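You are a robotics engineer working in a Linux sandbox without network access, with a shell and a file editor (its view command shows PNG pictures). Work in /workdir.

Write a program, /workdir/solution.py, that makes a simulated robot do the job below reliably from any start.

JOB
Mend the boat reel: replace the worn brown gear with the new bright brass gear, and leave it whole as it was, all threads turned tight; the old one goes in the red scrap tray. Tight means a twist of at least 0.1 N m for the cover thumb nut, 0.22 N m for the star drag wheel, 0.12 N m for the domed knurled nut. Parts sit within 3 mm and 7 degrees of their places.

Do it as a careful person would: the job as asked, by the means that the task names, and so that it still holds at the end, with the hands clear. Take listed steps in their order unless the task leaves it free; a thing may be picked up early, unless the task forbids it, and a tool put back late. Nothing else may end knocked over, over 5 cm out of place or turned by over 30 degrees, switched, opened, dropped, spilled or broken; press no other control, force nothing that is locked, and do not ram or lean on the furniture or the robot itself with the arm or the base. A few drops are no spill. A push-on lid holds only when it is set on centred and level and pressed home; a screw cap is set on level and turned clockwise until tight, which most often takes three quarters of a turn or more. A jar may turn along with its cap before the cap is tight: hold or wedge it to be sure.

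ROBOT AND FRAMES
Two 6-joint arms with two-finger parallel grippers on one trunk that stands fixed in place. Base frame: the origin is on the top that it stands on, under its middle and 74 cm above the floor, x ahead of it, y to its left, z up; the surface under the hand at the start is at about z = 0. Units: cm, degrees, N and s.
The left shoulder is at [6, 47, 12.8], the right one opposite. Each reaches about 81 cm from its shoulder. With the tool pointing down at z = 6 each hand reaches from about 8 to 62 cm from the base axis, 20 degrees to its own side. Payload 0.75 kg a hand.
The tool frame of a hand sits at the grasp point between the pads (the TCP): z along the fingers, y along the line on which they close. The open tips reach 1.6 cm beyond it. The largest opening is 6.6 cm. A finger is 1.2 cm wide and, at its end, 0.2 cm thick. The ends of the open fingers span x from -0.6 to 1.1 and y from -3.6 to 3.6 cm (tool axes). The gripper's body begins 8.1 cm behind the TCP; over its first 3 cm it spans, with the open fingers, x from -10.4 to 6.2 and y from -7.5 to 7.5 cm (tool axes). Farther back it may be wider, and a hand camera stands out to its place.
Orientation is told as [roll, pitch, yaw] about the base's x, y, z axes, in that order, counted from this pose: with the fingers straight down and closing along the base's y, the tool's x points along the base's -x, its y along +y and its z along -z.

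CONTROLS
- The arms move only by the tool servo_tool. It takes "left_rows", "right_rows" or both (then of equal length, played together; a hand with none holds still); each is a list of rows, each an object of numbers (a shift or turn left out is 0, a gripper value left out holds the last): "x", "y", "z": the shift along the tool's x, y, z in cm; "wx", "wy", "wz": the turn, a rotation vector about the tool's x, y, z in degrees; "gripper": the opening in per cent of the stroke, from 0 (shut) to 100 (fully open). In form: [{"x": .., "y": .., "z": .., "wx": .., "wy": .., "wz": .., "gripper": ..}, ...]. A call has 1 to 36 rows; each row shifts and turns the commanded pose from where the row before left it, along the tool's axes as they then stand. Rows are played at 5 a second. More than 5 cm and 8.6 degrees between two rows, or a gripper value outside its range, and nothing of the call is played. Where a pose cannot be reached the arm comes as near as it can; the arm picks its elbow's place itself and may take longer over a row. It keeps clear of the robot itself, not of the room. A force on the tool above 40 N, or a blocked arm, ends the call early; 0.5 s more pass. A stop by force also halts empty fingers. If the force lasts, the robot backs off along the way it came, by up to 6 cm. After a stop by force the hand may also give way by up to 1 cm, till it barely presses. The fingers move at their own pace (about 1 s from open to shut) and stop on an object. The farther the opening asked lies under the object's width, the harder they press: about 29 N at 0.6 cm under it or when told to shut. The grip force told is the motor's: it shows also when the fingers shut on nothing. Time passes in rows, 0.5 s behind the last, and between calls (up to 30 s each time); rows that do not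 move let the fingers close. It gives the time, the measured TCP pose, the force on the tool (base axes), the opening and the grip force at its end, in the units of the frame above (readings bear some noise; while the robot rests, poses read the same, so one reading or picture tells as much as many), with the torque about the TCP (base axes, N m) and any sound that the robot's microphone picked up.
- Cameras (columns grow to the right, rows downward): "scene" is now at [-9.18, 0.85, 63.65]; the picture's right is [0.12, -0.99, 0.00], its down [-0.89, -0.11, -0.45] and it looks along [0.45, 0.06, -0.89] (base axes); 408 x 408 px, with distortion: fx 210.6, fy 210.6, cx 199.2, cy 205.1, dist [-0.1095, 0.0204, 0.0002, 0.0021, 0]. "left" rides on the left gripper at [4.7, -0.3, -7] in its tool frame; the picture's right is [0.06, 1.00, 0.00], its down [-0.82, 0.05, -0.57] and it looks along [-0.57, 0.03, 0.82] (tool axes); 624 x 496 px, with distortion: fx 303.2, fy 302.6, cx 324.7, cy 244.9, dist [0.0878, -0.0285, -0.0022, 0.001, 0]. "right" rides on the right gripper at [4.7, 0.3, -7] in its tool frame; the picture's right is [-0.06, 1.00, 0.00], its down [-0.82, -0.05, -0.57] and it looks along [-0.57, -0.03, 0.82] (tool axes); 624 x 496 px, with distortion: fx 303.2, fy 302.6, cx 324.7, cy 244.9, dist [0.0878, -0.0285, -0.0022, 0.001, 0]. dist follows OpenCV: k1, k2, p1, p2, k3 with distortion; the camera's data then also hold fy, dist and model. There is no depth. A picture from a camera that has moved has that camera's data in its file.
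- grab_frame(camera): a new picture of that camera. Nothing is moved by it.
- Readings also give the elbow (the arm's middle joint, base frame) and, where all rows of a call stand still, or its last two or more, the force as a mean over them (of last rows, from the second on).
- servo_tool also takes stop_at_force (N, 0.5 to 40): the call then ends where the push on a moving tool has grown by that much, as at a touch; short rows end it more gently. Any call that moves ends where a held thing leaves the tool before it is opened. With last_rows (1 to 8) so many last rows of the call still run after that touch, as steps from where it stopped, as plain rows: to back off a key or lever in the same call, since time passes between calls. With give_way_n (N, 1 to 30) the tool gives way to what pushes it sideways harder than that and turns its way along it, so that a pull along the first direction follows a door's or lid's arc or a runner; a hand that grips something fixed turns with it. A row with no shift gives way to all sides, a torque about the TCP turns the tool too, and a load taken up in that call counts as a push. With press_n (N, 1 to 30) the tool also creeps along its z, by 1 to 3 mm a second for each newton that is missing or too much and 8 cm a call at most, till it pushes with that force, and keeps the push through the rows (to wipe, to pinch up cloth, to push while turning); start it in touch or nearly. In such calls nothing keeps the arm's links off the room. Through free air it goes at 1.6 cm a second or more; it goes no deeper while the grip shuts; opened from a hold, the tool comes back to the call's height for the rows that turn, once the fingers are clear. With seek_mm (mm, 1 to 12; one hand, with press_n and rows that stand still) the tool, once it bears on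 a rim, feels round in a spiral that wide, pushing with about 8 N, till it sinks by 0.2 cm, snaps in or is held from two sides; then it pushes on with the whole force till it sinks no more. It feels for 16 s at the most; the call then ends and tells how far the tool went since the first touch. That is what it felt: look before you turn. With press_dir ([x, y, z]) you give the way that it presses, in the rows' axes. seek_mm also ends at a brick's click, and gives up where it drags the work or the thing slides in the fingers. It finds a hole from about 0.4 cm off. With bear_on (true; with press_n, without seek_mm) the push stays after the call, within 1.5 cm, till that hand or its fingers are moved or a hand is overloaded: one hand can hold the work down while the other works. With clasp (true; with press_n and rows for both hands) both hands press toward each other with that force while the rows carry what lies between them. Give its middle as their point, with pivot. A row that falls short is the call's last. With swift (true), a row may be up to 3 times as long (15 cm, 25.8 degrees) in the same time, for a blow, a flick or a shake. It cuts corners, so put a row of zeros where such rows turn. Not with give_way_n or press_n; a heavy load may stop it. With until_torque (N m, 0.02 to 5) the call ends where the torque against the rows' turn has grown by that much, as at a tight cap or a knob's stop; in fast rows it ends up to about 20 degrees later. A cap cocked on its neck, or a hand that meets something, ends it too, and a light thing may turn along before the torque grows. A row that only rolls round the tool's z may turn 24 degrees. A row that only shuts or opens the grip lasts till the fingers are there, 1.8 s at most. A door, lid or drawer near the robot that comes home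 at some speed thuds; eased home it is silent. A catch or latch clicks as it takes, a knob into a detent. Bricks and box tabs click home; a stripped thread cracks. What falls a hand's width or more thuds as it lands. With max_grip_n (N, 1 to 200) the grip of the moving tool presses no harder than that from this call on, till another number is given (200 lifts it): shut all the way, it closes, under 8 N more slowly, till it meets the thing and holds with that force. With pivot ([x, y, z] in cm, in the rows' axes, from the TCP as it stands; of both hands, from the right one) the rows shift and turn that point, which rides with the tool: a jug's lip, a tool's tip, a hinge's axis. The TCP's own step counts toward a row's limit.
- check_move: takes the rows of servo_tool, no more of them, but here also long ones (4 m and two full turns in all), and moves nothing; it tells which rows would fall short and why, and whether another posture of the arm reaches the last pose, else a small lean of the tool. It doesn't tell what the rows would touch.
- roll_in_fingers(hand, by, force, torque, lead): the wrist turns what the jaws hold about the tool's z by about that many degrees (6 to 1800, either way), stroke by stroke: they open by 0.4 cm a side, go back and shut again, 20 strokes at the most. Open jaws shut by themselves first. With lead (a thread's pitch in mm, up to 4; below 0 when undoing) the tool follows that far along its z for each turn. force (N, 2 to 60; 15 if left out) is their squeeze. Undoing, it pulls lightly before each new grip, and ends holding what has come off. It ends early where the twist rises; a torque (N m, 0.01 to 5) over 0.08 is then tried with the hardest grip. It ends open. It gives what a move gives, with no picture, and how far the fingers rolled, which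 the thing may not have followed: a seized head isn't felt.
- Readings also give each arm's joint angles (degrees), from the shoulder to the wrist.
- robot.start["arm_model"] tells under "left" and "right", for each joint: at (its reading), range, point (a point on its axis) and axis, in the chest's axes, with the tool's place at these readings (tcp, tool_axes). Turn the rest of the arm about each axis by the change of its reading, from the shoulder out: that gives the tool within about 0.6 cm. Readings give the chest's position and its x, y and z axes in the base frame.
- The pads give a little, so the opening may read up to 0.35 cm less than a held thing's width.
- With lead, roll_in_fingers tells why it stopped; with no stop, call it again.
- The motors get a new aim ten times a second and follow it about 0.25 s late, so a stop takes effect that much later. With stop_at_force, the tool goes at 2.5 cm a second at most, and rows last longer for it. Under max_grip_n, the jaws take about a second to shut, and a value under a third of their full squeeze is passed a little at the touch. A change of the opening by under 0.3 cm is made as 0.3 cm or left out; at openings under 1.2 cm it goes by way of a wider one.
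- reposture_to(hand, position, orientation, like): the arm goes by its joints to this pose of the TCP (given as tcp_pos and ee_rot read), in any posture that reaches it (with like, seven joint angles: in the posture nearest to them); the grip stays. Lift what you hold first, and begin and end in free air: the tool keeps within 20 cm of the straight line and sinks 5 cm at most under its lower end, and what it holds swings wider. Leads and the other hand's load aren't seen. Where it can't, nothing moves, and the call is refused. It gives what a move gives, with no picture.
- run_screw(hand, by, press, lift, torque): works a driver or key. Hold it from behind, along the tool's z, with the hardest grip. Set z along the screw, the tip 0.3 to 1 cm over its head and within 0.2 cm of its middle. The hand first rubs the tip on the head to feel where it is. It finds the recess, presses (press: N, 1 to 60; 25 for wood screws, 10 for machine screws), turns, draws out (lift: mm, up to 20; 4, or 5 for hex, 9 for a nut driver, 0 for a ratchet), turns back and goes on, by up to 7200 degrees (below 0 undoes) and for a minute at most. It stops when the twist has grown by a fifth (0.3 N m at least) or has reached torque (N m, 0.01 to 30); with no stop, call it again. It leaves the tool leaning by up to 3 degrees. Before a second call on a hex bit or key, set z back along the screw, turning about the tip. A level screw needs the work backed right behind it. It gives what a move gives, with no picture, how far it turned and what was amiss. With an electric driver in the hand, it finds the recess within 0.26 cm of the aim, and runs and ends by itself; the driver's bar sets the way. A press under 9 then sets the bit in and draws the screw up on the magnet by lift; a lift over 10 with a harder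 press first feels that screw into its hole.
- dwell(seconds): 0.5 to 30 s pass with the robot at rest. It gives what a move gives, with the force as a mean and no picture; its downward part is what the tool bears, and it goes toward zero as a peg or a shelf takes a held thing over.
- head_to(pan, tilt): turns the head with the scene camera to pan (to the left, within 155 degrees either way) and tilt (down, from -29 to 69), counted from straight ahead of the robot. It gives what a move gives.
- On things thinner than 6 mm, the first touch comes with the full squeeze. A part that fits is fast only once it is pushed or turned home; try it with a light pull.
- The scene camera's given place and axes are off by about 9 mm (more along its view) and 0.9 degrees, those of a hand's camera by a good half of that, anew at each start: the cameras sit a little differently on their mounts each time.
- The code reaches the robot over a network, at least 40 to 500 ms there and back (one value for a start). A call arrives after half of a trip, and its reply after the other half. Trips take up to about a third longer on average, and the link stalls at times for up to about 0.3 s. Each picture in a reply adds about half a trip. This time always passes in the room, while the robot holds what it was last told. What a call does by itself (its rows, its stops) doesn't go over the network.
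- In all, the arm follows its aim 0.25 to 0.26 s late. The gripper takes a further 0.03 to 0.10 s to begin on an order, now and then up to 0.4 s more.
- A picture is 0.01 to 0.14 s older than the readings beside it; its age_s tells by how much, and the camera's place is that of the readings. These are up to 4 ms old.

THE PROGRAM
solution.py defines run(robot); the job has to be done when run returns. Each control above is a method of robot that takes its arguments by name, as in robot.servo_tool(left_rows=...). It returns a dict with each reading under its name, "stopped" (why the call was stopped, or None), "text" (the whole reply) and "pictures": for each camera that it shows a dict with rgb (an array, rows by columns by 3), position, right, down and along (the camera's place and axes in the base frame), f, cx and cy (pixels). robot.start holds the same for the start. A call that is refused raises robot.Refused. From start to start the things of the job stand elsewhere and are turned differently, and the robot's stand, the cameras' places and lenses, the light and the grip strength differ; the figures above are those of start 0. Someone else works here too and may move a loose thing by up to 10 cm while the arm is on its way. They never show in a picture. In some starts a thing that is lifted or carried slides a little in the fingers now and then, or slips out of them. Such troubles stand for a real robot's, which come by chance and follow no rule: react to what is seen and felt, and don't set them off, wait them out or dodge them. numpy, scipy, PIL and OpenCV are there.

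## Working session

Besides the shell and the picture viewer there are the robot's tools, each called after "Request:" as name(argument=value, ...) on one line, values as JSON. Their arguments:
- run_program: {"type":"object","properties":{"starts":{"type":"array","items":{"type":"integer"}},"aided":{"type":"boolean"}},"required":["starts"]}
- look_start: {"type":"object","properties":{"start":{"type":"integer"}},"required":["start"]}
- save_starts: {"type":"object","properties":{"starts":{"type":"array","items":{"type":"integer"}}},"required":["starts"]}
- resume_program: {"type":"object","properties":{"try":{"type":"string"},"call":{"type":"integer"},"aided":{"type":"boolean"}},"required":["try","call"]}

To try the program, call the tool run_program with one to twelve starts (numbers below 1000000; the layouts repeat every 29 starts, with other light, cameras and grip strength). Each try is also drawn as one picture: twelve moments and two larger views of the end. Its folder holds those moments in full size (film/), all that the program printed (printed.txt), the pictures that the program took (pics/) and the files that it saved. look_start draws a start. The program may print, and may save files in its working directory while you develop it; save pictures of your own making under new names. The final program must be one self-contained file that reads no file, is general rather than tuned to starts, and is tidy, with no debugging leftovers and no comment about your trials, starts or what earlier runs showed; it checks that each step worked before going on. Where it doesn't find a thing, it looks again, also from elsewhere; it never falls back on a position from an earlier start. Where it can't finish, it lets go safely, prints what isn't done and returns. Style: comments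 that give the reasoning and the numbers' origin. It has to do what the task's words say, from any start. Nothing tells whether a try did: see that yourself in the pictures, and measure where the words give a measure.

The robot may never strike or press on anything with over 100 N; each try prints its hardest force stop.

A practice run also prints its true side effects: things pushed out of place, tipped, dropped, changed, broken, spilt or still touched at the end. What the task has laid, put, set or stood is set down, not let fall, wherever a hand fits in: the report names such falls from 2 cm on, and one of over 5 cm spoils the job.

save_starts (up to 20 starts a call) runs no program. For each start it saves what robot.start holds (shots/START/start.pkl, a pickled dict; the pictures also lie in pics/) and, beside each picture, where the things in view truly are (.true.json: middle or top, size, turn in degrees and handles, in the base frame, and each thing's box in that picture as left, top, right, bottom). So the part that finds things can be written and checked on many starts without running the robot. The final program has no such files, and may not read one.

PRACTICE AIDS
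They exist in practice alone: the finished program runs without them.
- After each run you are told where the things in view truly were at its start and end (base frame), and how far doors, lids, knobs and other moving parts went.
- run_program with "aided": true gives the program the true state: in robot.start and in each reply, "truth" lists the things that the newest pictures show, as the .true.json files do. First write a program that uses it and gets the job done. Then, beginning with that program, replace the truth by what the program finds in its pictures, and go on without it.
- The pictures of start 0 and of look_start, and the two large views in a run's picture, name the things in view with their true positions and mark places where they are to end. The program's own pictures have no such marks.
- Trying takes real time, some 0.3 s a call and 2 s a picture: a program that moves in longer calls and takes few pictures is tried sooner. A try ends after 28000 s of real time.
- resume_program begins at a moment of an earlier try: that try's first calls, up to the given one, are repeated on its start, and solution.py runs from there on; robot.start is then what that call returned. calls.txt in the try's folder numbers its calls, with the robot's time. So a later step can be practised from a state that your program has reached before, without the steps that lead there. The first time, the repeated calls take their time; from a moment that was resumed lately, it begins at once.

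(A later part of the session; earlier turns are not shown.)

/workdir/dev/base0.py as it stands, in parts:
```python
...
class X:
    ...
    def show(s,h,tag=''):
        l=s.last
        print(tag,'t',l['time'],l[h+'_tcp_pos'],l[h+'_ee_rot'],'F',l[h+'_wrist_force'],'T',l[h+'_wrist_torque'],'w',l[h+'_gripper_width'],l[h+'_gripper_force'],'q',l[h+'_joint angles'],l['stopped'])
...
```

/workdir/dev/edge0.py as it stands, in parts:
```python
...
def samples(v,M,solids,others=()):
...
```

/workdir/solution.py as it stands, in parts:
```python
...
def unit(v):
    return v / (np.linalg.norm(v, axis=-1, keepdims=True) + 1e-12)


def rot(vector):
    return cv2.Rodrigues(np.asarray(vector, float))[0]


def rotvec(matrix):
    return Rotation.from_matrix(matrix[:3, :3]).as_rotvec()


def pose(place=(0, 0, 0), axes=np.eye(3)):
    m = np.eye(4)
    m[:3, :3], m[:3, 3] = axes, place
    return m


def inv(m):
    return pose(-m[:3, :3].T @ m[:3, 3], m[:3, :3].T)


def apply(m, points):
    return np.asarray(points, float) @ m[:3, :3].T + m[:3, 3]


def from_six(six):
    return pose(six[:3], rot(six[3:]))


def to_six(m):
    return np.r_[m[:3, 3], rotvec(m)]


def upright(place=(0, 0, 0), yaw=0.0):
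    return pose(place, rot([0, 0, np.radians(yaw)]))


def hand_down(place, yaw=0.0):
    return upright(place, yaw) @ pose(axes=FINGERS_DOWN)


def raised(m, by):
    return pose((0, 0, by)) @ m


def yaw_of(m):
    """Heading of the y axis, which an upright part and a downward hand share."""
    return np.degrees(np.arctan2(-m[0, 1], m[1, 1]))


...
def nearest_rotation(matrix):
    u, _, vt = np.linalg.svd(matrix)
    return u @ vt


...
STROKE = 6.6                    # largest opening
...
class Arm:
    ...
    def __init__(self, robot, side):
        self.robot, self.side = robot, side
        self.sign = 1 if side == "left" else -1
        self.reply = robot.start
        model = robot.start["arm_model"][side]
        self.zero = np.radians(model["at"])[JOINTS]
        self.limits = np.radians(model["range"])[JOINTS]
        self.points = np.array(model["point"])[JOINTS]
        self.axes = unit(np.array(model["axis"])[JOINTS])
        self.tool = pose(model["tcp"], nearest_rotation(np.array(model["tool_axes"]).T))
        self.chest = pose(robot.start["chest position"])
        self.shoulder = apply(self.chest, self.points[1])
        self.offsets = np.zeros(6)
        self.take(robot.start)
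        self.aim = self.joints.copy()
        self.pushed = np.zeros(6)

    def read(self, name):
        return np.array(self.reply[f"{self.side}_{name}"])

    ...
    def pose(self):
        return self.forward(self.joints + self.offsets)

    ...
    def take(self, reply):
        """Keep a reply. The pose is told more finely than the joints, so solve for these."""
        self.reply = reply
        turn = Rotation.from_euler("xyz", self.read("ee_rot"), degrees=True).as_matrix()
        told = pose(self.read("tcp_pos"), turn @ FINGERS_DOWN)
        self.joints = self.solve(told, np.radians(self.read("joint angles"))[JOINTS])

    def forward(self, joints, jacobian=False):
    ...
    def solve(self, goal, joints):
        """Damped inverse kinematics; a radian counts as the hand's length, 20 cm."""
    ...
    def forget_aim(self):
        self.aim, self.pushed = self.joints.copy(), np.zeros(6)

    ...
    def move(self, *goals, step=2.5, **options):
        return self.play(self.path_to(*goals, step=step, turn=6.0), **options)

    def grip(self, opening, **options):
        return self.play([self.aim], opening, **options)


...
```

```bash
cd /workdir; cat > src/c_vision.py <<'E'
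# ----------------------------------------------------------------------------
# Seeing: outlines of simple solids are fitted to the edges in a picture
# ----------------------------------------------------------------------------

def circle(radius, middle=(0, 0), corners=32):
    angles = np.arange(corners) * 2 * np.pi / corners
    return np.c_[np.cos(angles), np.sin(angles)] * radius / np.cos(np.pi / corners) ** 0.5 + middle


def box(x0, x1, y0, y1):
    return np.array([[x0, y0], [x1, y0], [x1, y1], [x0, y1]], float)


class Solid:
    """A convex body between two level outlines, with sample points along its edges.

    `edges` names those worth looking for: b(ottom), t(op), s(ides). Small letters count
    where the edge is part of the silhouette, capitals also where it is a crease."""

    def __init__(self, stuff, z0, z1, low, high=None, edges="bts", per_side=1, per_upright=3, hole=None):
        count = len(low)
        a = np.c_[low, np.full(count, z0)]
        b = np.c_[low if high is None else high, np.full(count, z1)]
        next_a, next_b = np.roll(a, -1, 0), np.roll(b, -1, 0)
        sides, up = unit(np.cross(next_a - a + next_b - b, b - a)), np.tile([0, 0, 1.0], (count, 1))
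        self.stuff = stuff
        self.normals = np.vstack([sides, [0, 0, 1], [0, 0, -1]])
        self.reach = np.r_[(sides * a).sum(1), z1, -z0]
        rows = [np.zeros((0, 13))]     # point, direction, the two faces' normals, crease flag
        for key, p, q, one, other, n in (("b", a, next_a, sides, -up, per_side),
                                         ("t", b, next_b, sides, up, per_side),
                                         ("s", a, b, sides, np.roll(sides, 1, 0), per_upright)):
            if key in edges.lower():
                rows += [np.c_[p + t * (q - p), unit(q - p), one, other, np.full(count, key.upper() in edges)]
                         for t in (np.arange(n) + 0.5) / n]
        if hole is not None:
            p = np.c_[hole, np.full(len(hole), z1)]
            q, up = np.roll(p, -1, 0), np.tile([0, 0, 1.0], (len(p), 1))
            rows.append(np.c_[(p + q) / 2, unit(q - p), up, up, np.ones(len(p))])
        self.samples = np.vstack(rows)

    def moved(self, m):
        new = object.__new__(Solid)
        new.stuff, new.normals = self.stuff, self.normals @ m[:3, :3].T
        new.reach = self.reach + new.normals @ m[:3, 3]
        turned = (self.samples[:, :12].reshape(-1, 3) @ m[:3, :3].T).reshape(-1, 12)
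        new.samples = np.c_[turned[:, :3] + m[:3, 3], turned[:, 3:], self.samples[:, 12]]
        return new

    def entry(self, eye, rays, shrink=0.0):
        """How far along each ray the body begins (infinite for a miss)."""
        slope = rays @ self.normals.T
        at = (self.reach - shrink - self.normals @ eye) / np.where(np.abs(slope) < 1e-9, 1e-9, slope)
        enter, leave = np.where(slope < 0, at, -1e9).max(1), np.where(slope >= 0, at, 1e9).min(1)
        return np.where((enter < leave) & (leave > 0), enter, np.inf)


def placed(solids, m):
    return [solid.moved(m) for solid in solids]


class View:
    """One picture, with its lens and the channels in which edges are sought."""

    def __init__(self, picture):
        self.focal = np.array([picture["f"], picture.get("fy", picture["f"])])
        self.centre = np.array([picture["cx"], picture["cy"]])
        self.bend = np.array(picture.get("dist", np.zeros(5)), float)
        self.told = pose(picture["position"], nearest_rotation(
            np.c_[picture["right"], picture["down"], picture["along"]]))
        self.rgb = cv2.GaussianBlur(np.asarray(picture["rgb"], np.float32), (0, 0), 0.7)
        self.size = np.array(self.rgb.shape[1::-1])
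        r, g, b = self.rgb.transpose(2, 0, 1)
        # These two ratios ignore shadows; only the green bench has a negative redness.
        self.redness, self.yellowness = (r - g) / (r + g + 20), (g - b) / (g + b + 20)
        # Scaled so that a slope of 1 a pixel stands clear of the grain in every channel.
        self.channels = np.dstack([2.5 * np.sqrt(g + 10), 0.6 * (r - g), 0.25 * (g - b), 200 * self.redness])
        self.maps = None

    def pixel(self, points):
        depth = np.maximum(points[..., 2], 0.3)
        x, y = np.clip(points[..., 0] / depth, -1.5, 1.5), np.clip(points[..., 1] / depth, -1.3, 1.3)
        (k1, k2, p1, p2, _), r2 = self.bend, x * x + y * y
        gain = 1 + r2 * (k1 + k2 * r2)
        return self.centre + self.focal * np.stack([x * gain + 2 * p1 * x * y + p2 * (r2 + 2 * x * x),
                                                    y * gain + p1 * (r2 + 2 * y * y) + 2 * p2 * x * y], -1)

    def ray(self, pixels):
        pixels = np.array(pixels, float)
        rays = np.concatenate([(pixels - self.centre) / self.focal, np.ones_like(pixels[..., :1])], -1)
        for _ in range(12):
            rays[..., :2] += (pixels - self.pixel(rays)) / self.focal
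        return rays

    def shows(self, pixels, margin=4):
        return ((pixels > margin) & (pixels < self.size - 1 - margin)).all(-1)

    def slopes(self, pixels, normals, radius):
        """The channels' slopes across each edge point, at every half pixel within the radius."""
        steps = np.arange(-radius - 1.5, radius + 1.51, 0.5)
        across = pixels[:, None] + steps[:, None] * normals[:, None]
        along = (normals[:, ::-1] * [1, -1])[:, None]
        values = sum(lookup(self.channels, across + k * along) for k in (-1, 0, 1)) / 3
        return steps[2:-2], (values[:, 4:] - values[:, :-4]) / 2

    def edge_maps(self):
        """For eight directions: is there an edge of that direction within two pixels?"""
        if self.maps is None:
            dy, dx = np.gradient(cv2.GaussianBlur(self.channels, (0, 0), 1.0), axis=(0, 1))
            weight = np.float32([1, 1, 1, 0.3])
            xx, xy, yy = (dx * dx) @ weight, (dx * dy) @ weight, (dy * dy) @ weight
            self.maps = []
            for angle in np.arange(8) * np.pi / 8:
                c, s = float(np.cos(angle)), float(np.sin(angle))
                along = np.abs(c * c * xx + 2 * c * s * xy + s * s * yy)
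                edge = np.clip((np.sqrt(np.abs(xx + yy - along)) - 2 * np.sqrt(along)) / 1.5, 0, 1)
                self.maps.append(cv2.GaussianBlur(cv2.dilate(edge, np.ones((3, 3))), (0, 0), 1.5))
        return self.maps


def lookup(image, pixels):
    pixels = pixels.astype(np.float32)
    return cv2.remap(image, pixels[..., 0], pixels[..., 1], cv2.INTER_LINEAR, borderMode=cv2.BORDER_REPLICATE)


def best_peak(steps, strength, merit):
    """Place (to a fraction of a pixel) and height of each row's best local maximum."""
    peaks = np.zeros_like(strength)
    peaks[:, 1:-1] = (strength[:, 1:-1] >= strength[:, :-2]) & (strength[:, 1:-1] > strength[:, 2:])
    best, rows = np.clip((peaks * merit).argmax(1), 1, len(steps) - 2), np.arange(len(strength))
    a, b, c = (strength[rows, best + k] for k in (-1, 0, 1))
    return steps[best] + 0.25 * np.clip((a - c) / (a - 2 * b + c - 1e-6), -1, 1), b * peaks[rows, best]


class Outline:
    """The edge points of some solids that a camera can see; m takes them to its frame.

    `screens` are other solids, in the camera's frame, that may hide them."""

    def __init__(self, view, m, solids, screens):
        self.view = view
        table = np.vstack([solid.samples for solid in solids])
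        stuff = np.concatenate([np.full(len(solid.samples), solid.stuff) for solid in solids])
        eye, seen = inv(m)[:3, 3], apply(m, table[:, :3])
        rays = table[:, :3] - eye
        one, other = (table[:, 6:9] * rays).sum(1) < 0, (table[:, 9:12] * rays).sum(1) < 0
        rim = one != other
        use = np.flatnonzero((rim | one & (table[:, 12] > 0)) & view.shows(view.pixel(seen)) & (seen[:, 2] > 1))
        rays = rays[use]
        out = unit(np.cross(rays, table[use, 3:6]))
        out *= np.sign((out * (table[use, 6:9] + table[use, 9:12])).sum(1))[:, None]
        bodies = list(solids) + placed(screens, inv(m))
        # An edge with the same stuff just beyond it (2.5 pixels out) does not show.
        beside = rays + out * np.linalg.norm(rays, axis=1)[:, None] * 2.5 / view.focal[0]
        hits = np.array([body.entry(eye, beside) for body in bodies])
        backdrop = np.where(np.isfinite(hits.min(0)), np.array([b.stuff for b in bodies])[hits.argmin(0)], "")
        keep = np.min([body.entry(eye, rays, 0.02) for body in bodies], 0) > 1
        keep &= ~rim[use] | (backdrop != stuff[use])
        self.index = use[keep]
        self.points, self.stuff = table[self.index, :3], stuff[self.index]
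        self.along = unit(np.cross(rays[keep], out[keep]))

    def drawn(self, m):
        """Pixels and outward normals."""
        pixels = self.view.pixel(apply(m, self.points))
        along = unit(self.view.pixel(apply(m, self.points + 0.01 * self.along)) - pixels)
        return pixels, along[:, ::-1] * [1, -1]

    def matches(self, m, radius):
        """The nearest clear edge to each point, its normal and a weight."""
        pixels, normals = self.drawn(m)
        steps, slopes = self.view.slopes(pixels, normals, radius)
        # The cream stand differs from the bench by hue alone, and a shadow runs beside it.
        strength = np.where((self.stuff == "cream")[:, None], np.maximum(-slopes[..., 3], 0),
                            np.linalg.norm(slopes[..., :3], axis=2))
        merit = np.minimum(strength, 6) * np.exp(-(steps / radius) ** 2)
        shift, height = best_peak(steps, strength, merit)
        return pixels + shift[:, None] * normals, normals, np.clip(height - 0.6, 0, 1)


def slide(view, m, solids, screens, radius):
    """Slide the outline over the picture; gives the pose that fits best and its score."""
    pixels, normals = Outline(view, m, solids, screens).drawn(m)
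    if len(pixels) < 12:
        return m, 0.0
    maps = [np.pad(edge_map, radius) for edge_map in view.edge_maps()]
    kinds = np.round(np.arctan2(normals[:, 0], -normals[:, 1]) * 8 / np.pi).astype(int) % 8
    span = 2 * radius + 1
    score = sum(maps[k][y:y + span, x:x + span] for (x, y), k in zip(np.round(pixels).astype(int), kinds))
    y, x = np.unravel_index(score.argmax(), score.shape)
    before, after = unit(view.ray(pixels.mean(0) + np.array([[0, 0], [x - radius, y - radius]])))
    return pose(axes=rot(np.cross(before, after))) @ m, score.max() / (len(pixels) + 10)


class Fit:
    """Refines the pose m of some solids in the camera's frame, by robust least squares.

    `expected` is the pose known beforehand, `doubt` its spread along and about the solids'
    own axes (cm, degrees). `quality` is the share of the outline that lies on an edge."""

    def __init__(self, view, m, solids, screens, expected, doubt, radii=(7, 5, 3, 2, 2)):
        prior = np.diag(np.r_[doubt[:3], np.radians(doubt[3:])] ** -2.0)
        self.m, self.quality, self.firmness = m, 0.0, prior
        for radius in radii:
            self.outline = outline = Outline(view, m, solids, screens)
            if len(outline.points) < 12:
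                self.quality = 0.0
                return
            targets, normals, weight = outline.matches(m, radius)
            for _ in range(4):
                pixels = view.pixel(apply(m, outline.points))
                miss = ((pixels - targets) * normals).sum(1)
                jac = 1e4 * np.stack([((view.pixel(apply(m @ from_six(1e-4 * axis), outline.points)) - pixels)
                                       * normals).sum(1) for axis in np.eye(6)], 1)
                # Neighbouring points share their errors, so each counts a quarter.
                trust = 0.25 * weight / (1 + (miss / (0.35 * radius)) ** 2) ** 2
                self.firmness = jac.T @ (trust[:, None] * jac) + prior
                pull = jac.T @ (trust * miss) + prior @ to_six(inv(expected) @ m)
                m = m @ from_six(-np.linalg.solve(self.firmness, pull))
            self.good = (weight > 0.3) & (np.abs(miss) < 1.2)
            self.m, self.quality = m, float(self.good.mean())


# The straight edges of a finger's silhouette, in the tool's frame with y counted from the
# jaw (triangulated from pictures at several openings): ends, and the stretch that is used.
FINGER_EDGES = [((1.94, 2.159, -3.25), (1.0, 0.126, 1.35), np.linspace(0.2, 0.94, 16)),
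                ((0.945, -0.053, 1.35), (0.045, -0.053, 1.35), np.linspace(0.2, 0.8, 5)),
                ((0.045, -0.055, 1.35), (-1.98, 0.516, -4.25), np.linspace(0.05, 0.85, 20))]


def finger_solids(opening):
    """The fingers and their carriers, a little oversize, for what they hide."""
    solids = []
    for side in (1, -1):
        def cut(x0, x1, y0, y1):
            return box(x0, x1, *sorted([side * (opening / 2 + y0), side * (opening / 2 + y1)]))
        solids += [Solid("black", -4.25, 1.45, cut(-2.2, 2.2, 0.42, 2.7), cut(-0.05, 1.1, -0.12, 0.25), ""),
                   Solid("black", -6.3, -4.15, cut(-2.6, 3.1, 0.45, 4), cut(-2.2, 2.8, 0.45, 4), "")]
    return solids


def finger_outline(view, mount, opening):
    """Points of both fingers' edges in the camera's frame, and their outward normals."""
    points = np.vstack([np.add(a, t[:, None] * np.subtract(b, a)) for a, b, t in FINGER_EDGES])
    along = np.vstack([np.tile(unit(np.subtract(b, a)), (len(t), 1)) for a, b, t in FINGER_EDGES])
    points, mirror = points + [0, opening / 2, 0], np.array([1, -1, 1])
    points, along = np.vstack([points * mirror, points]), np.vstack([along * mirror, -along])
    seen = apply(inv(mount), points)
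    along = unit(view.pixel(apply(inv(mount), points + 0.01 * along)) - view.pixel(seen))
    return seen, along[:, ::-1] * [1, -1]


def find_mount(views, openings, mount):
    """The camera's true pose on the hand, from the black fingers at several openings."""
    ticks = np.arange(-1.8, 1.81, 0.2)     # over three times the stated error of the mount
    grid = np.stack(np.meshgrid(ticks, ticks, ticks), -1).reshape(-1, 3)
    for shifts, gap in ((grid, 9), (grid / 5, 3)):
        score = 0
        for view, opening in zip(views, openings):
            points, normals = finger_outline(view, mount, opening)
            pixels = view.pixel(points - (shifts @ mount[:3, :3])[:, None])
            light = np.log(cv2.GaussianBlur(view.rgb.max(2), (0, 0), gap / 2.5) + 20)
            score += (lookup(light, pixels + gap * normals) - lookup(light, pixels - gap * normals)).sum(1)
        mount = pose(shifts[score.argmax()]) @ mount
    for radius in (8, 4, 3):
        found = []
        for view, opening in zip(views, openings):
            points, normals = finger_outline(view, mount, opening)
            pixels = view.pixel(points)
            steps, slopes = view.slopes(pixels, normals, radius)
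            rise = slopes[..., 0] * lookup(view.channels[..., 0], pixels[:, None] + steps[:, None] * normals[:, None])
            shift, height = best_peak(steps, rise, rise)
            found.append((pixels + shift[:, None] * normals, normals, (height > 15) & view.shows(pixels, 6)))

        def misses(x):     # the camera's pose, then the error of each opening (0.5 mm or so)
            parts = [((view.pixel(finger_outline(view, mount @ from_six(x[:6]), opening + slack)[0]) - targets)
                      * normals).sum(1)[usable]
                     for view, opening, slack, (targets, normals, usable) in zip(views, openings, x[6:], found)]
            return np.concatenate(parts + [np.repeat(x[6:], 40) * 4])

        best = least_squares(misses, np.zeros(6 + len(views)), loss="cauchy", f_scale=radius / 5)
        mount = mount @ from_six(best.x[:6])
    return mount, float(np.mean(np.abs(best.fun) < 1))


E
cat > src/d_models.py <<'E'
def stand_solids():
    return [Solid("cream", 0, 1.15, box(-6.22, 9.29, -4.34, 9.36), edges="bt", per_side=20),
            Solid("cream", 1.15, 8.2, box(5.5, 8.41, 0.92, 4.1), edges="ts", per_side=6, per_upright=6),
            Solid("steel", 1.15, 7.94, circle(4.85, (0, 2.51), 16), edges=""),
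            Solid("maroon", 7.94, 8.4, circle(4.94, (0, 2.51), 96), edges="bt")]
def nut_solids(): return [Solid("steel",0,1.4,circle(1.0),hole=circle(.29,corners=10))]
def dome_solids(): return [Solid("gold",0,1.26,circle(1.02))]
def handle_solids():
    S=[Solid("steel",.24,.52,box(-.59,.59,-5.84,5.84),edges="bt",per_side=24)]
    for y in(5.14,-5.14): S+=[Solid("black",1.08,2.81,circle(.79,(0,y)),circle(1.05,(0,y))),Solid("black",2.81,3.3,circle(1.05,(0,y)),circle(.85,(0,y)),"ts")]
    return S
def star_solids():
    arm=Solid("gold",.1,.86,np.array([[.7,-.56],[2.88,-.28],[2.88,.28],[.7,.56]]),edges="bt",per_side=6)
    return [arm.moved(upright(yaw=72*k-90)) for k in range(5)]
def cover_solids(): return [Solid("maroon",0,2.2,np.array([[-2.3,0],[-1.6,-1.7],[0,-2.3],[1.6,-1.7],[2.3,0],[2.9,4.9],[-2.9,4.9]]),edges="")]
PARTS=dict(dome=(dome_solids(),pose([0,0,14.5])),handle=(handle_solids(),pose([0,0,13.9])),star=(star_solids(),pose([0,0,12.7])),cover=(cover_solids(),pose([0,0,8.4])),nut0=(nut_solids(),pose([-2.1,4.13,10.6])),nut1=(nut_solids(),pose([2.1,4.13,10.6])))
E
cat > src/e_eye.py <<'E'
class Hand(Arm):
    """An arm with its camera."""

    def __init__(self, robot, side):
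        super().__init__(robot, side)
        self.mount = None
        self.sightings = []

    def look(self):
        view = View(self.robot.grab_frame(camera=self.side)["pictures"][self.side])
        if self.mount is None:
            self.mount = inv(self.pose) @ view.told
        view.place = self.pose @ self.mount
        view.fingers = placed(finger_solids(self.width), inv(self.mount))
        return view

    def calibrate_camera(self):
        views, openings = [], []
        for opening in (1.6, 3.2, 4.8, STROKE):
            self.grip(opening)
            views.append(self.look())
            openings.append(self.width)
        self.mount, quality = find_mount(views, openings, self.mount)
        return quality

    def calibrate_joints(self, reel):
        """Joint offsets (and the reel's place) that explain all sightings of the level reel."""
        def misses(x):
            parts = [x[:6] / np.radians(1.5)]
            for joints, m, firmness in self.sightings:
                miss = to_six(inv(upright([x[6], x[7], 0], x[8])) @ self.forward(joints + x[:6]) @ self.mount @ m)
                # What offsets cannot explain (play, sag) comes to 0.7 mm and 0.15 degrees.
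                spread = np.linalg.inv(firmness) + np.diag(np.r_[[0.07] * 3, np.radians([0.15] * 3)] ** 2)
                parts.append(np.linalg.solve(np.linalg.cholesky(spread), miss))
            return np.concatenate(parts)
        x = least_squares(misses, np.r_[self.offsets, reel[:2, 3], yaw_of(reel)], loss="soft_l1", f_scale=2).x
        self.offsets = x[:6]
        return upright([x[6], x[7], 0], x[8])


E
cat > dev/hooks.py <<'E'
import pickle, time
np.set_printoptions(precision=2,suppress=True,linewidth=200)
LOG=None; NPIC=[0]; NCALL=[0]
def log(*a):
    global LOG
    if LOG is None: LOG=open('log.txt','w')
    print(f'[{NCALL[0]}]',*a,file=LOG); LOG.flush()
def d6(M): return np.r_[M[:3,3],np.degrees(rotvec(M))]
def err6(a,G): return np.r_[a.pose[:3,3]-G[:3,3],np.degrees(rotvec(a.pose@inv(G)))]
def extra(r): return ' | '.join(l for l in r['text'].split('\n') if not l.startswith(('left_','right_','time','chest','head','left joints','right joints','taken')))
class Spy:
    def __init__(s,r): s.r=r; s.start=r.start; s.Refused=r.Refused; s.truth=r.start.get('truth'); s.pic=None
    def __getattr__(s,n):
        def f(**k):
            r=getattr(s.r,n)(**k); NCALL[0]+=1
            if n=='grab_frame': s.truth=r.get('truth'); s.pic=r['pictures'][k['camera']]
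            e=extra(r)
            if e: log('   >>',n,{a:b for a,b in k.items() if 'rows' not in a},e)
            return r
        return f
_look=Hand.look
def look(s):
    v=_look(s); p=s.robot.pic; v.name=f'p{NCALL[0]:04d}'; v.raw=p['rgb']
    d={k:x for k,x in p.items() if k!='rgb'}; d.update(truth=s.robot.truth,side=s.side,joints=s.joints,offsets=s.offsets,mount=s.mount,place=v.place,width=s.width,tool=s.pose,reel=getattr(s,'reel',None))
    pickle.dump(d,open(v.name+'.pkl','wb')); cv2.imwrite(v.name+'.png',p['rgb'][:,:,::-1])
    return v
Hand.look=look
def tr(a,*names): return [(t['name'][:9],t['centre'],t['yaw'],t['tilt']) for t in a.robot.truth or [] if 'centre' in t and any(n in t['name'] for n in names)]
def sh(a,tag):
    m=inv(a.reel)@a.pose if getattr(a,'reel',None) is not None else a.pose
    log(tag,'t',a.reply['time'],m[:3,3],'tilt',np.degrees(m[:2,2]),'yaw %.1f'%yaw_of(m),'F',a.read('wrist_force'),'Tz',a.read('wrist_torque')[2],'w',a.width,a.read('gripper_force'))
E
cat > dev/x0.py <<'E'
def see_reel(a,on,R=15):
    v=a.look(); S=stand_solids()+[s for k in on for s in placed(*PARTS[k])]; m0=inv(v.place)@a.reel
    f=Fit(v,slide(v,m0,S,v.fingers,R)[0],S,v.fingers,m0,np.array([2,2,2,4,4,4]))
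    log('reel',v.name,round(f.quality,2),d6(inv(m0@pose([0,0,14]))@f.m@pose([0,0,14]))); a.sightings.append((a.joints,f.m,f.firmness)); a.reel=v.place@f.m
def settle(a,G,tol=.07,n=6):
    for i in range(n):
        a.move(G); e=err6(a,G)
        if np.hypot(*e[:2])<tol and abs(e[2])<2*tol: break
    log('settle',i,e)
def descend(a,G,h=2):
    for z in [h,h*.6,h*.3]: a.move(raised(G,z))
    settle(a,G)
def setup(robot):
    robot=Spy(robot); a=Hand(robot,'left'); b=Hand(robot,'right')
    b.move(hand_down([28,-40,32]))
    a.reel=upright([22,-.3,0]); a.move(hand_down([14,22,24],-60)); log('cam',a.calibrate_camera(),d6(a.mount))
    for p,y in [([-8,13,20],-60),([-4,4,23],-20),([0,0,21],-130),([0,0,21],-90)]:
        a.move(a.reel@hand_down(p,y)); see_reel(a,PARTS,40); a.reel=a.calibrate_joints(a.reel); log(np.degrees(a.offsets),d6(a.reel))
    log('STATE',dict(offsets=a.offsets.tolist(),mount=a.mount.tolist(),reel=a.reel.tolist()))
    return robot,a
def roll(a,**k):
    a.take(a.robot.roll_in_fingers(hand=a.side,**k)); a.forget_aim(); sh(a,f'roll {k}')
E
cat > dev/x1.py <<'E'
def run(robot):
    robot,a=setup(robot)
    a.grip(3.2); a.move(a.reel@hand_down([0,0,19],-90)); see_reel(a,PARTS)
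    G=a.reel@hand_down([0,0,16.25],-90); descend(a,G); sh(a,'at dome'); a.look()
    a.grip(0); sh(a,'grip'); a.look(); log(tr(a,'dome','handle','star'))
    for by in [-90,-180,-360,-360,-360]:
        roll(a,by=by,lead=-1,force=25); a.look(); log(tr(a,'dome','handle','star'))
        if a.read('gripper_force')>5: break
    a.move(raised(a.pose,3)); sh(a,'up'); a.look(); log(tr(a,'dome','handle','star'))
E
cat > mk.sh <<'E'
#!/bin/bash
cd /workdir; cat src/[a-e]_*.py dev/hooks.py "$@" > solution.py
E
chmod +x mk.sh; ./mk.sh dev/x0.py dev/x1.py
```

```text
(no output)
```

Request:
run_program(starts=[3], aided=true)

```text
start 3: the program ran to its end; ended at 81 s after 37 calls; force stops 0; side effects: none; picture: runs/011_start3/film.png
truly, at the start (base frame, cm): bright brass gear middle [20.4, -16.9, 1.6], turned -31.0 degrees; gear case cover middle [22.0, 1.0, 9.9], turned -90.0 degrees; twin knob handle middle [22.0, -0.3, 15.6], turned -90.0 degrees; cover thumb nut middle [24.1, 3.8, 11.3], turned -90.0 degrees; cover thumb nut middle [19.9, 3.8, 11.3], turned -90.0 degrees; star drag wheel middle [22.0, -0.5, 13.2], turned -90.0 degrees; domed knurled nut middle [22.0, -0.3, 15.3], turned -90.0 degrees; red scrap tray top [21.3, 18.0, 0.4], turned -90.0 degrees; red scrap tray middle [21.3, 18.0, 1.1], turned -90.0 degrees; yellow parts board middle [22.9, -22.3, 0.9], turned -91.0 degrees; surf reel spool middle [30.8, 38.8, 3.0], turned -90.0 degrees; leaflet middle [53.4, 1.3, 13.3], turned -92.0 degrees; clutch hood middle [20.3, 38.5, 1.7], turned -90.0 degrees; white parts board middle [27.2, 45.0, 0.8], turned -90.0 degrees; roller clutch middle [19.8, 46.2, 1.6], turned -90.0 degrees; surf reel rotor middle [30.6, 50.5, 3.7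], turned -90.0 degrees
truly, at the end (base frame, cm): bright brass gear middle [20.4, -16.9, 1.6], turned -31.0 degrees; gear case cover middle [22.0, 1.0, 9.9], turned -90.0 degrees; twin knob handle middle [22.0, -0.3, 15.6], turned -90.0 degrees; cover thumb nut middle [24.1, 3.8, 11.3], turned -90.0 degrees; cover thumb nut middle [19.9, 3.8, 11.3], turned -90.0 degrees; star drag wheel middle [22.0, -0.5, 13.2], turned -90.0 degrees; domed knurled nut middle [22.0, -0.3, 15.3], turned 59.0 degrees; red scrap tray top [21.3, 18.0, 0.4], turned -90.0 degrees; red scrap tray middle [21.3, 18.0, 1.1], turned -90.0 degrees; yellow parts board middle [22.9, -22.3, 0.9], turned -91.0 degrees; leaflet middle [53.4, 1.3, 13.3], turned -92.0 degrees; clutch hood middle [20.3, 38.5, 1.7], turned -90.0 degrees
```

```bash
cd /workdir; cat runs/011_start3/log.txt | tr -s ' ' | cut -c1-400
```

```text
[10] cam 0.9889624724061811 [ 5.45 -0.18 -7.7 -28.54 -26.5 82.96]
[12] reel p0012 0.88 [-0.3 -0.62 0.16 0.3 -1.44 -3.28]
[12] [ 0. 0.04 0.03 1.45 0.01 -0.01] [21.1 -1.03 0. 0. 0. -3.15]
[14] reel p0014 0.89 [ 0.36 0.38 -0.1 0.34 -0.02 0.03]
[14] [-0. -0.76 1.07 1.52 -0.47 2.31] [21.54 -0.34 0. 0. 0. -0.81]
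[16] reel p0016 0.9 [ 0.01 -0. 0.12 -0.31 0.09 -0.15]
[16] [ 0. -0.42 0.65 1.46 -0.3 2.32] [21.6 -0.44 0. 0. 0. -0.88]
[18] reel p0018 0.93 [ 0. 0.04 0.03 -0. -0.01 -0.08]
[18] [ 0. -0.4 0.64 1.46 -0.31 2.38] [21.61 -0.44 0. 0. 0. -0.85]
[18] STATE {'offsets': [1.321491499022373e-08, -0.007031106937715002, 0.011216821194614016, 0.02549408740431055, -0.0053468134971168015, 0.041502554504312714], 'mount': [[0.07093759559698552, -0.8121811109955578, -0.5790765929244072, 5.445880702798928], [0.9974803114465259, 0.05721189230437579, 0.041950299826044646, -0.18101353010578494], [-0.0009411734489377894, -0.580593353665863, 0.814193141626
[21] reel p0021 0.93 [-0. 0.01 0.02 -0.01 -0.03 0.08]
[26] settle 1 [-0.03 0.03 -0.1 0.02 -0.03 0.13]
[26] at dome t 29.2 [-0.03 0.03 16.15] tilt [0.03 0.02] yaw -89.9 F [ 3.6 -13.8 5.5] Tz -0.02 w 3.16 0.1
[28] grip t 30.3 [-0.02 0.03 16.13] tilt [0.03 0.02] yaw -89.9 F [-0.5 2.4 1. ] Tz 0.02 w 1.97 31.5
[29] [('twin knob', [22.0, -0.3, 15.6], -90.0, 0), ('star drag', [22.0, -0.5, 13.2], -90.0, 0), ('domed knu', [22.0, -0.3, 15.3], -90.0, 0)]
[30] >> roll_in_fingers {'hand': 'left', 'by': -90, 'lead': -1, 'force': 25} fingers rolled: -90.0 | strokes: 2
[30] roll {'by': -90, 'lead': -1, 'force': 25} t 37.7 [-0.06 0.01 16.15] tilt [ 0.03 -0.08] yaw 0.0 F [-1.7 2.5 -2.9] Tz -0.02 w 3.18 0.2
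[31] [('twin knob', [22.0, -0.3, 15.6], -90.0, 0), ('star drag', [22.0, -0.5, 13.2], -90.0, 0), ('domed knu', [22.0, -0.3, 15.3], 0.0, 0)]
[32] >> roll_in_fingers {'hand': 'left', 'by': -180, 'lead': -1, 'force': 25} stopped: the force on the tool changed by as much as was asked; the commanded pose is now the measured one | fingers rolled: -60.0 | strokes: 1
[32] roll {'by': -180, 'lead': -1, 'force': 25} t 76.1 [-0.01 0.34 21.17] tilt [ 0.49 -0.14] yaw 103.8 F [-5. 15.4 -8.8] Tz -0.01 w 6.6 0.1
[33] [('twin knob', [22.0, -0.3, 15.6], -90.0, 0), ('star drag', [22.0, -0.5, 13.2], -90.0, 0), ('domed knu', [22.0, -0.3, 15.3], 59.0, 0)]
[34] >> roll_in_fingers {'hand': 'left', 'by': -360, 'lead': -1, 'force': 25} fingers rolled: 0.0 | strokes: 0 | stopped: the jaws are shut, and hold nothing
[34] roll {'by': -360, 'lead': -1, 'force': 25} t 79.9 [ 0.03 0.32 21.38] tilt [ 0.51 -0.24] yaw 103.9 F [-1.6 7.8 -3.7] Tz -0.06 w 0.0 21.3
[35] [('twin knob', [22.0, -0.3, 15.6], -90.0, 0), ('star drag', [22.0, -0.5, 13.2], -90.0, 0), ('domed knu', [22.0, -0.3, 15.3], 59.0, 0)]
[36] up t 81.0 [ 0.11 0.15 24.38] tilt [ 0.72 -0.49] yaw 103.9 F [ -7.2 23.4 -12.5] Tz 0.0 w 0.0 21.4
[37] [('twin knob', [22.0, -0.3, 15.6], -90.0, 0), ('star drag', [22.0, -0.5, 13.2], -90.0, 0), ('domed knu', [22.0, -0.3, 15.3], 59.0, 0)]
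```

```bash
cd /workdir && ls && cat mk.sh && wc -l src/* dev/* && cat src/a_geom.py src/b_arm.py
```

```text
dev
m.png
m2.png
mk.sh
pics
runs
shots
solution.py
src
start0
summ.py
#!/bin/bash
cd /workdir; cat src/[a-e]_*.py dev/hooks.py "$@" > solution.py
    76 src/a_geom.py
   133 src/b_arm.py
   285 src/c_vision.py
    16 src/d_models.py
    40 src/e_eye.py
    23 dev/ba.py
    14 dev/ba0.py
    37 dev/base0.py
    72 dev/base1.py
    12 dev/crop.py
    24 dev/e1.py
    17 dev/e2.py
    12 dev/e3.py
    14 dev/e4.py
    18 dev/e5.py
    12 dev/e6.py
    94 dev/edge0.py
    53 dev/fing.py
    31 dev/hooks.py
    17 dev/kin0.py
    12 dev/mont.py
    13 dev/plot.py
   246 dev/poses.pkl
    20 dev/reel0.py
    31 dev/vis0.py
    22 dev/x0.py
     9 dev/x1.py
  1353 total
import cv2
import numpy as np
from scipy.optimize import least_squares
from scipy.spatial.transform import Rotation

# ----------------------------------------------------------------------------
# Poses: 4 x 4 matrices, lengths in cm
# ----------------------------------------------------------------------------

FINGERS_DOWN = np.diag([-1.0, 1.0, -1.0])


def unit(v):
    return v / (np.linalg.norm(v, axis=-1, keepdims=True) + 1e-12)


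def rot(vector):
    return cv2.Rodrigues(np.asarray(vector, float))[0]


def rotvec(matrix):
    return Rotation.from_matrix(matrix[:3, :3]).as_rotvec()


def pose(place=(0, 0, 0), axes=np.eye(3)):
    m = np.eye(4)
    m[:3, :3], m[:3, 3] = axes, place
    return m


def inv(m):
    return pose(-m[:3, :3].T @ m[:3, 3], m[:3, :3].T)


def apply(m, points):
    return np.asarray(points, float) @ m[:3, :3].T + m[:3, 3]


def from_six(six):
    return pose(six[:3], rot(six[3:]))


def to_six(m):
    return np.r_[m[:3, 3], rotvec(m)]


def upright(place=(0, 0, 0), yaw=0.0):
    return pose(place, rot([0, 0, np.radians(yaw)]))


def hand_down(place, yaw=0.0):
    return upright(place, yaw) @ pose(axes=FINGERS_DOWN)


def raised(m, by):
    return pose((0, 0, by)) @ m


def yaw_of(m):
    """Heading of the y axis, which an upright part and a downward hand share."""
    return np.degrees(np.arctan2(-m[0, 1], m[1, 1]))


def lean_of(m):
    return np.degrees(np.arccos(np.clip(m[2, 2], -1, 1)))


def wrap(angle, period=360.0):
    return (angle + period / 2) % period - period / 2


def nearest_rotation(matrix):
    u, _, vt = np.linalg.svd(matrix)
    return u @ vt


# ----------------------------------------------------------------------------
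# One arm: kinematics, moves and the fight against joint friction
# ----------------------------------------------------------------------------

STROKE = 6.6                    # largest opening
JOINTS = [0, 1, 3, 4, 5, 6]     # the third of the seven readings is a dummy
# A joint starts to move only when its command leads it by half of this (measured with
# small steps to and fro; the lower figures, so that a correction never overshoots).
DEAD_BAND = np.radians([0.3, 1.6, 0.8, 0.4, 0.3, 0.1])


class Trouble(Exception):
    """A step did not work."""


class Arm:
    """All poses are those of the arm's model with its joint offsets corrected."""

    def __init__(self, robot, side):
        self.robot, self.side = robot, side
        self.sign = 1 if side == "left" else -1
        self.reply = robot.start
        model = robot.start["arm_model"][side]
        self.zero = np.radians(model["at"])[JOINTS]
        self.limits = np.radians(model["range"])[JOINTS]
        self.points = np.array(model["point"])[JOINTS]
        self.axes = unit(np.array(model["axis"])[JOINTS])
        self.tool = pose(model["tcp"], nearest_rotation(np.array(model["tool_axes"]).T))
        self.chest = pose(robot.start["chest position"])
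        self.shoulder = apply(self.chest, self.points[1])
        self.offsets = np.zeros(6)
        self.take(robot.start)
        self.aim = self.joints.copy()
        self.pushed = np.zeros(6)

    def read(self, name):
        return np.array(self.reply[f"{self.side}_{name}"])

    @property
    def pose(self):
        return self.forward(self.joints + self.offsets)

    @property
    def width(self):
        return float(self.read("gripper_width"))

    def take(self, reply):
        """Keep a reply. The pose is told more finely than the joints, so solve for these."""
        self.reply = reply
        turn = Rotation.from_euler("xyz", self.read("ee_rot"), degrees=True).as_matrix()
        told = pose(self.read("tcp_pos"), turn @ FINGERS_DOWN)
        self.joints = self.solve(told, np.radians(self.read("joint angles"))[JOINTS])

    def forward(self, joints, jacobian=False):
        m, axes, points = self.chest, [], []
        for axis, point, angle in zip(self.axes, self.points, joints - self.zero):
            axes.append(m[:3, :3] @ axis)
            points.append(apply(m, point))
            turn = rot(axis * angle)
            m = m @ pose(point - turn @ point, turn)
        m = m @ self.tool
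        if jacobian:
            return m, np.hstack([np.cross(axes, m[:3, 3] - np.array(points)), axes]).T
        return m

    def solve(self, goal, joints):
        """Damped inverse kinematics; a radian counts as the hand's length, 20 cm."""
        joints = joints.copy()
        for _ in range(40):
            m, jac = self.forward(joints, True)
            jac[3:] *= 20
            miss = np.r_[goal[:3, 3] - m[:3, 3], 20 * rotvec(goal @ inv(m))]
            if np.abs(miss).max() < 1e-3:
                break
            step = np.linalg.solve(jac.T @ jac + 0.05 * np.eye(6), jac.T @ miss)
            joints += step * min(1, 0.4 / np.abs(step).max())
        return joints

    def joints_for(self, goal):
        return self.solve(goal, self.joints + self.offsets) - self.offsets

    def natural_yaw(self, place):
        """The hand's yaw there when the wrist is in the middle of its range."""
        away = np.asarray(place)[:2] - self.shoulder[:2]
        return np.degrees(np.arctan2(away[1], away[0]))

    def play(self, path, opening=None, **options):
        """Play a list of commanded joint positions; tells why it was stopped, if it was."""
        for first in range(0, len(path), 36):
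            rows, before, last = [], self.joints, self.forward(self.aim)
            for joints in path[first:first + 36]:
                step = to_six(inv(last) @ self.forward(joints))
                step[3:] = np.degrees(step[3:])
                rows.append(dict(zip(("x", "y", "z", "wx", "wy", "wz"), map(float, step))))
                change = joints - self.aim
                self.pushed = np.clip(self.pushed + change, -DEAD_BAND / 2, DEAD_BAND / 2)
                self.aim, last = joints, self.forward(joints)
            if opening is not None:
                rows[0]["gripper"] = float(np.clip(100 * opening / STROKE, 0, 100))
            self.take(self.robot.servo_tool(**{f"{self.side}_rows": rows}, **options))
            if self.reply["stopped"] or "press_n" in options:
                self.forget_aim()
            if self.reply["stopped"]:
                break
        return self.reply["stopped"]

    def forget_aim(self):
        self.aim, self.pushed = self.joints.copy(), np.zeros(6)

    def path_to(self, *goals, step=2.5, turn=7.0):
        """Commands that take the joints along straight lines through the goals.

        A joint that has to turn back gets the slack of its dead band added."""
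        path, start, joints, aim, pushed = [], self.pose, self.joints, self.aim, self.pushed
        for goal in goals:
            shift, swing = goal[:3, 3] - start[:3, 3], rotvec(inv(start) @ goal)
            count = int(max(np.linalg.norm(shift) / step, np.degrees(np.linalg.norm(swing)) / turn)) + 1
            for share in np.arange(1, count + 1) / count:
                between = pose(start[:3, 3] + share * shift, start[:3, :3] @ rot(share * swing))
                change = self.solve(between, joints + self.offsets) - self.offsets - joints
                lead = np.clip(pushed + 4 * change, -DEAD_BAND / 2, DEAD_BAND / 2)
                joints, aim, pushed = joints + change, aim + change + lead - pushed, lead
                path.append(aim)
            start = goal
        return path

    def move(self, *goals, step=2.5, **options):
        return self.play(self.path_to(*goals, step=step, turn=6.0), **options)

    def grip(self, opening, **options):
        return self.play([self.aim], opening, **options)
```

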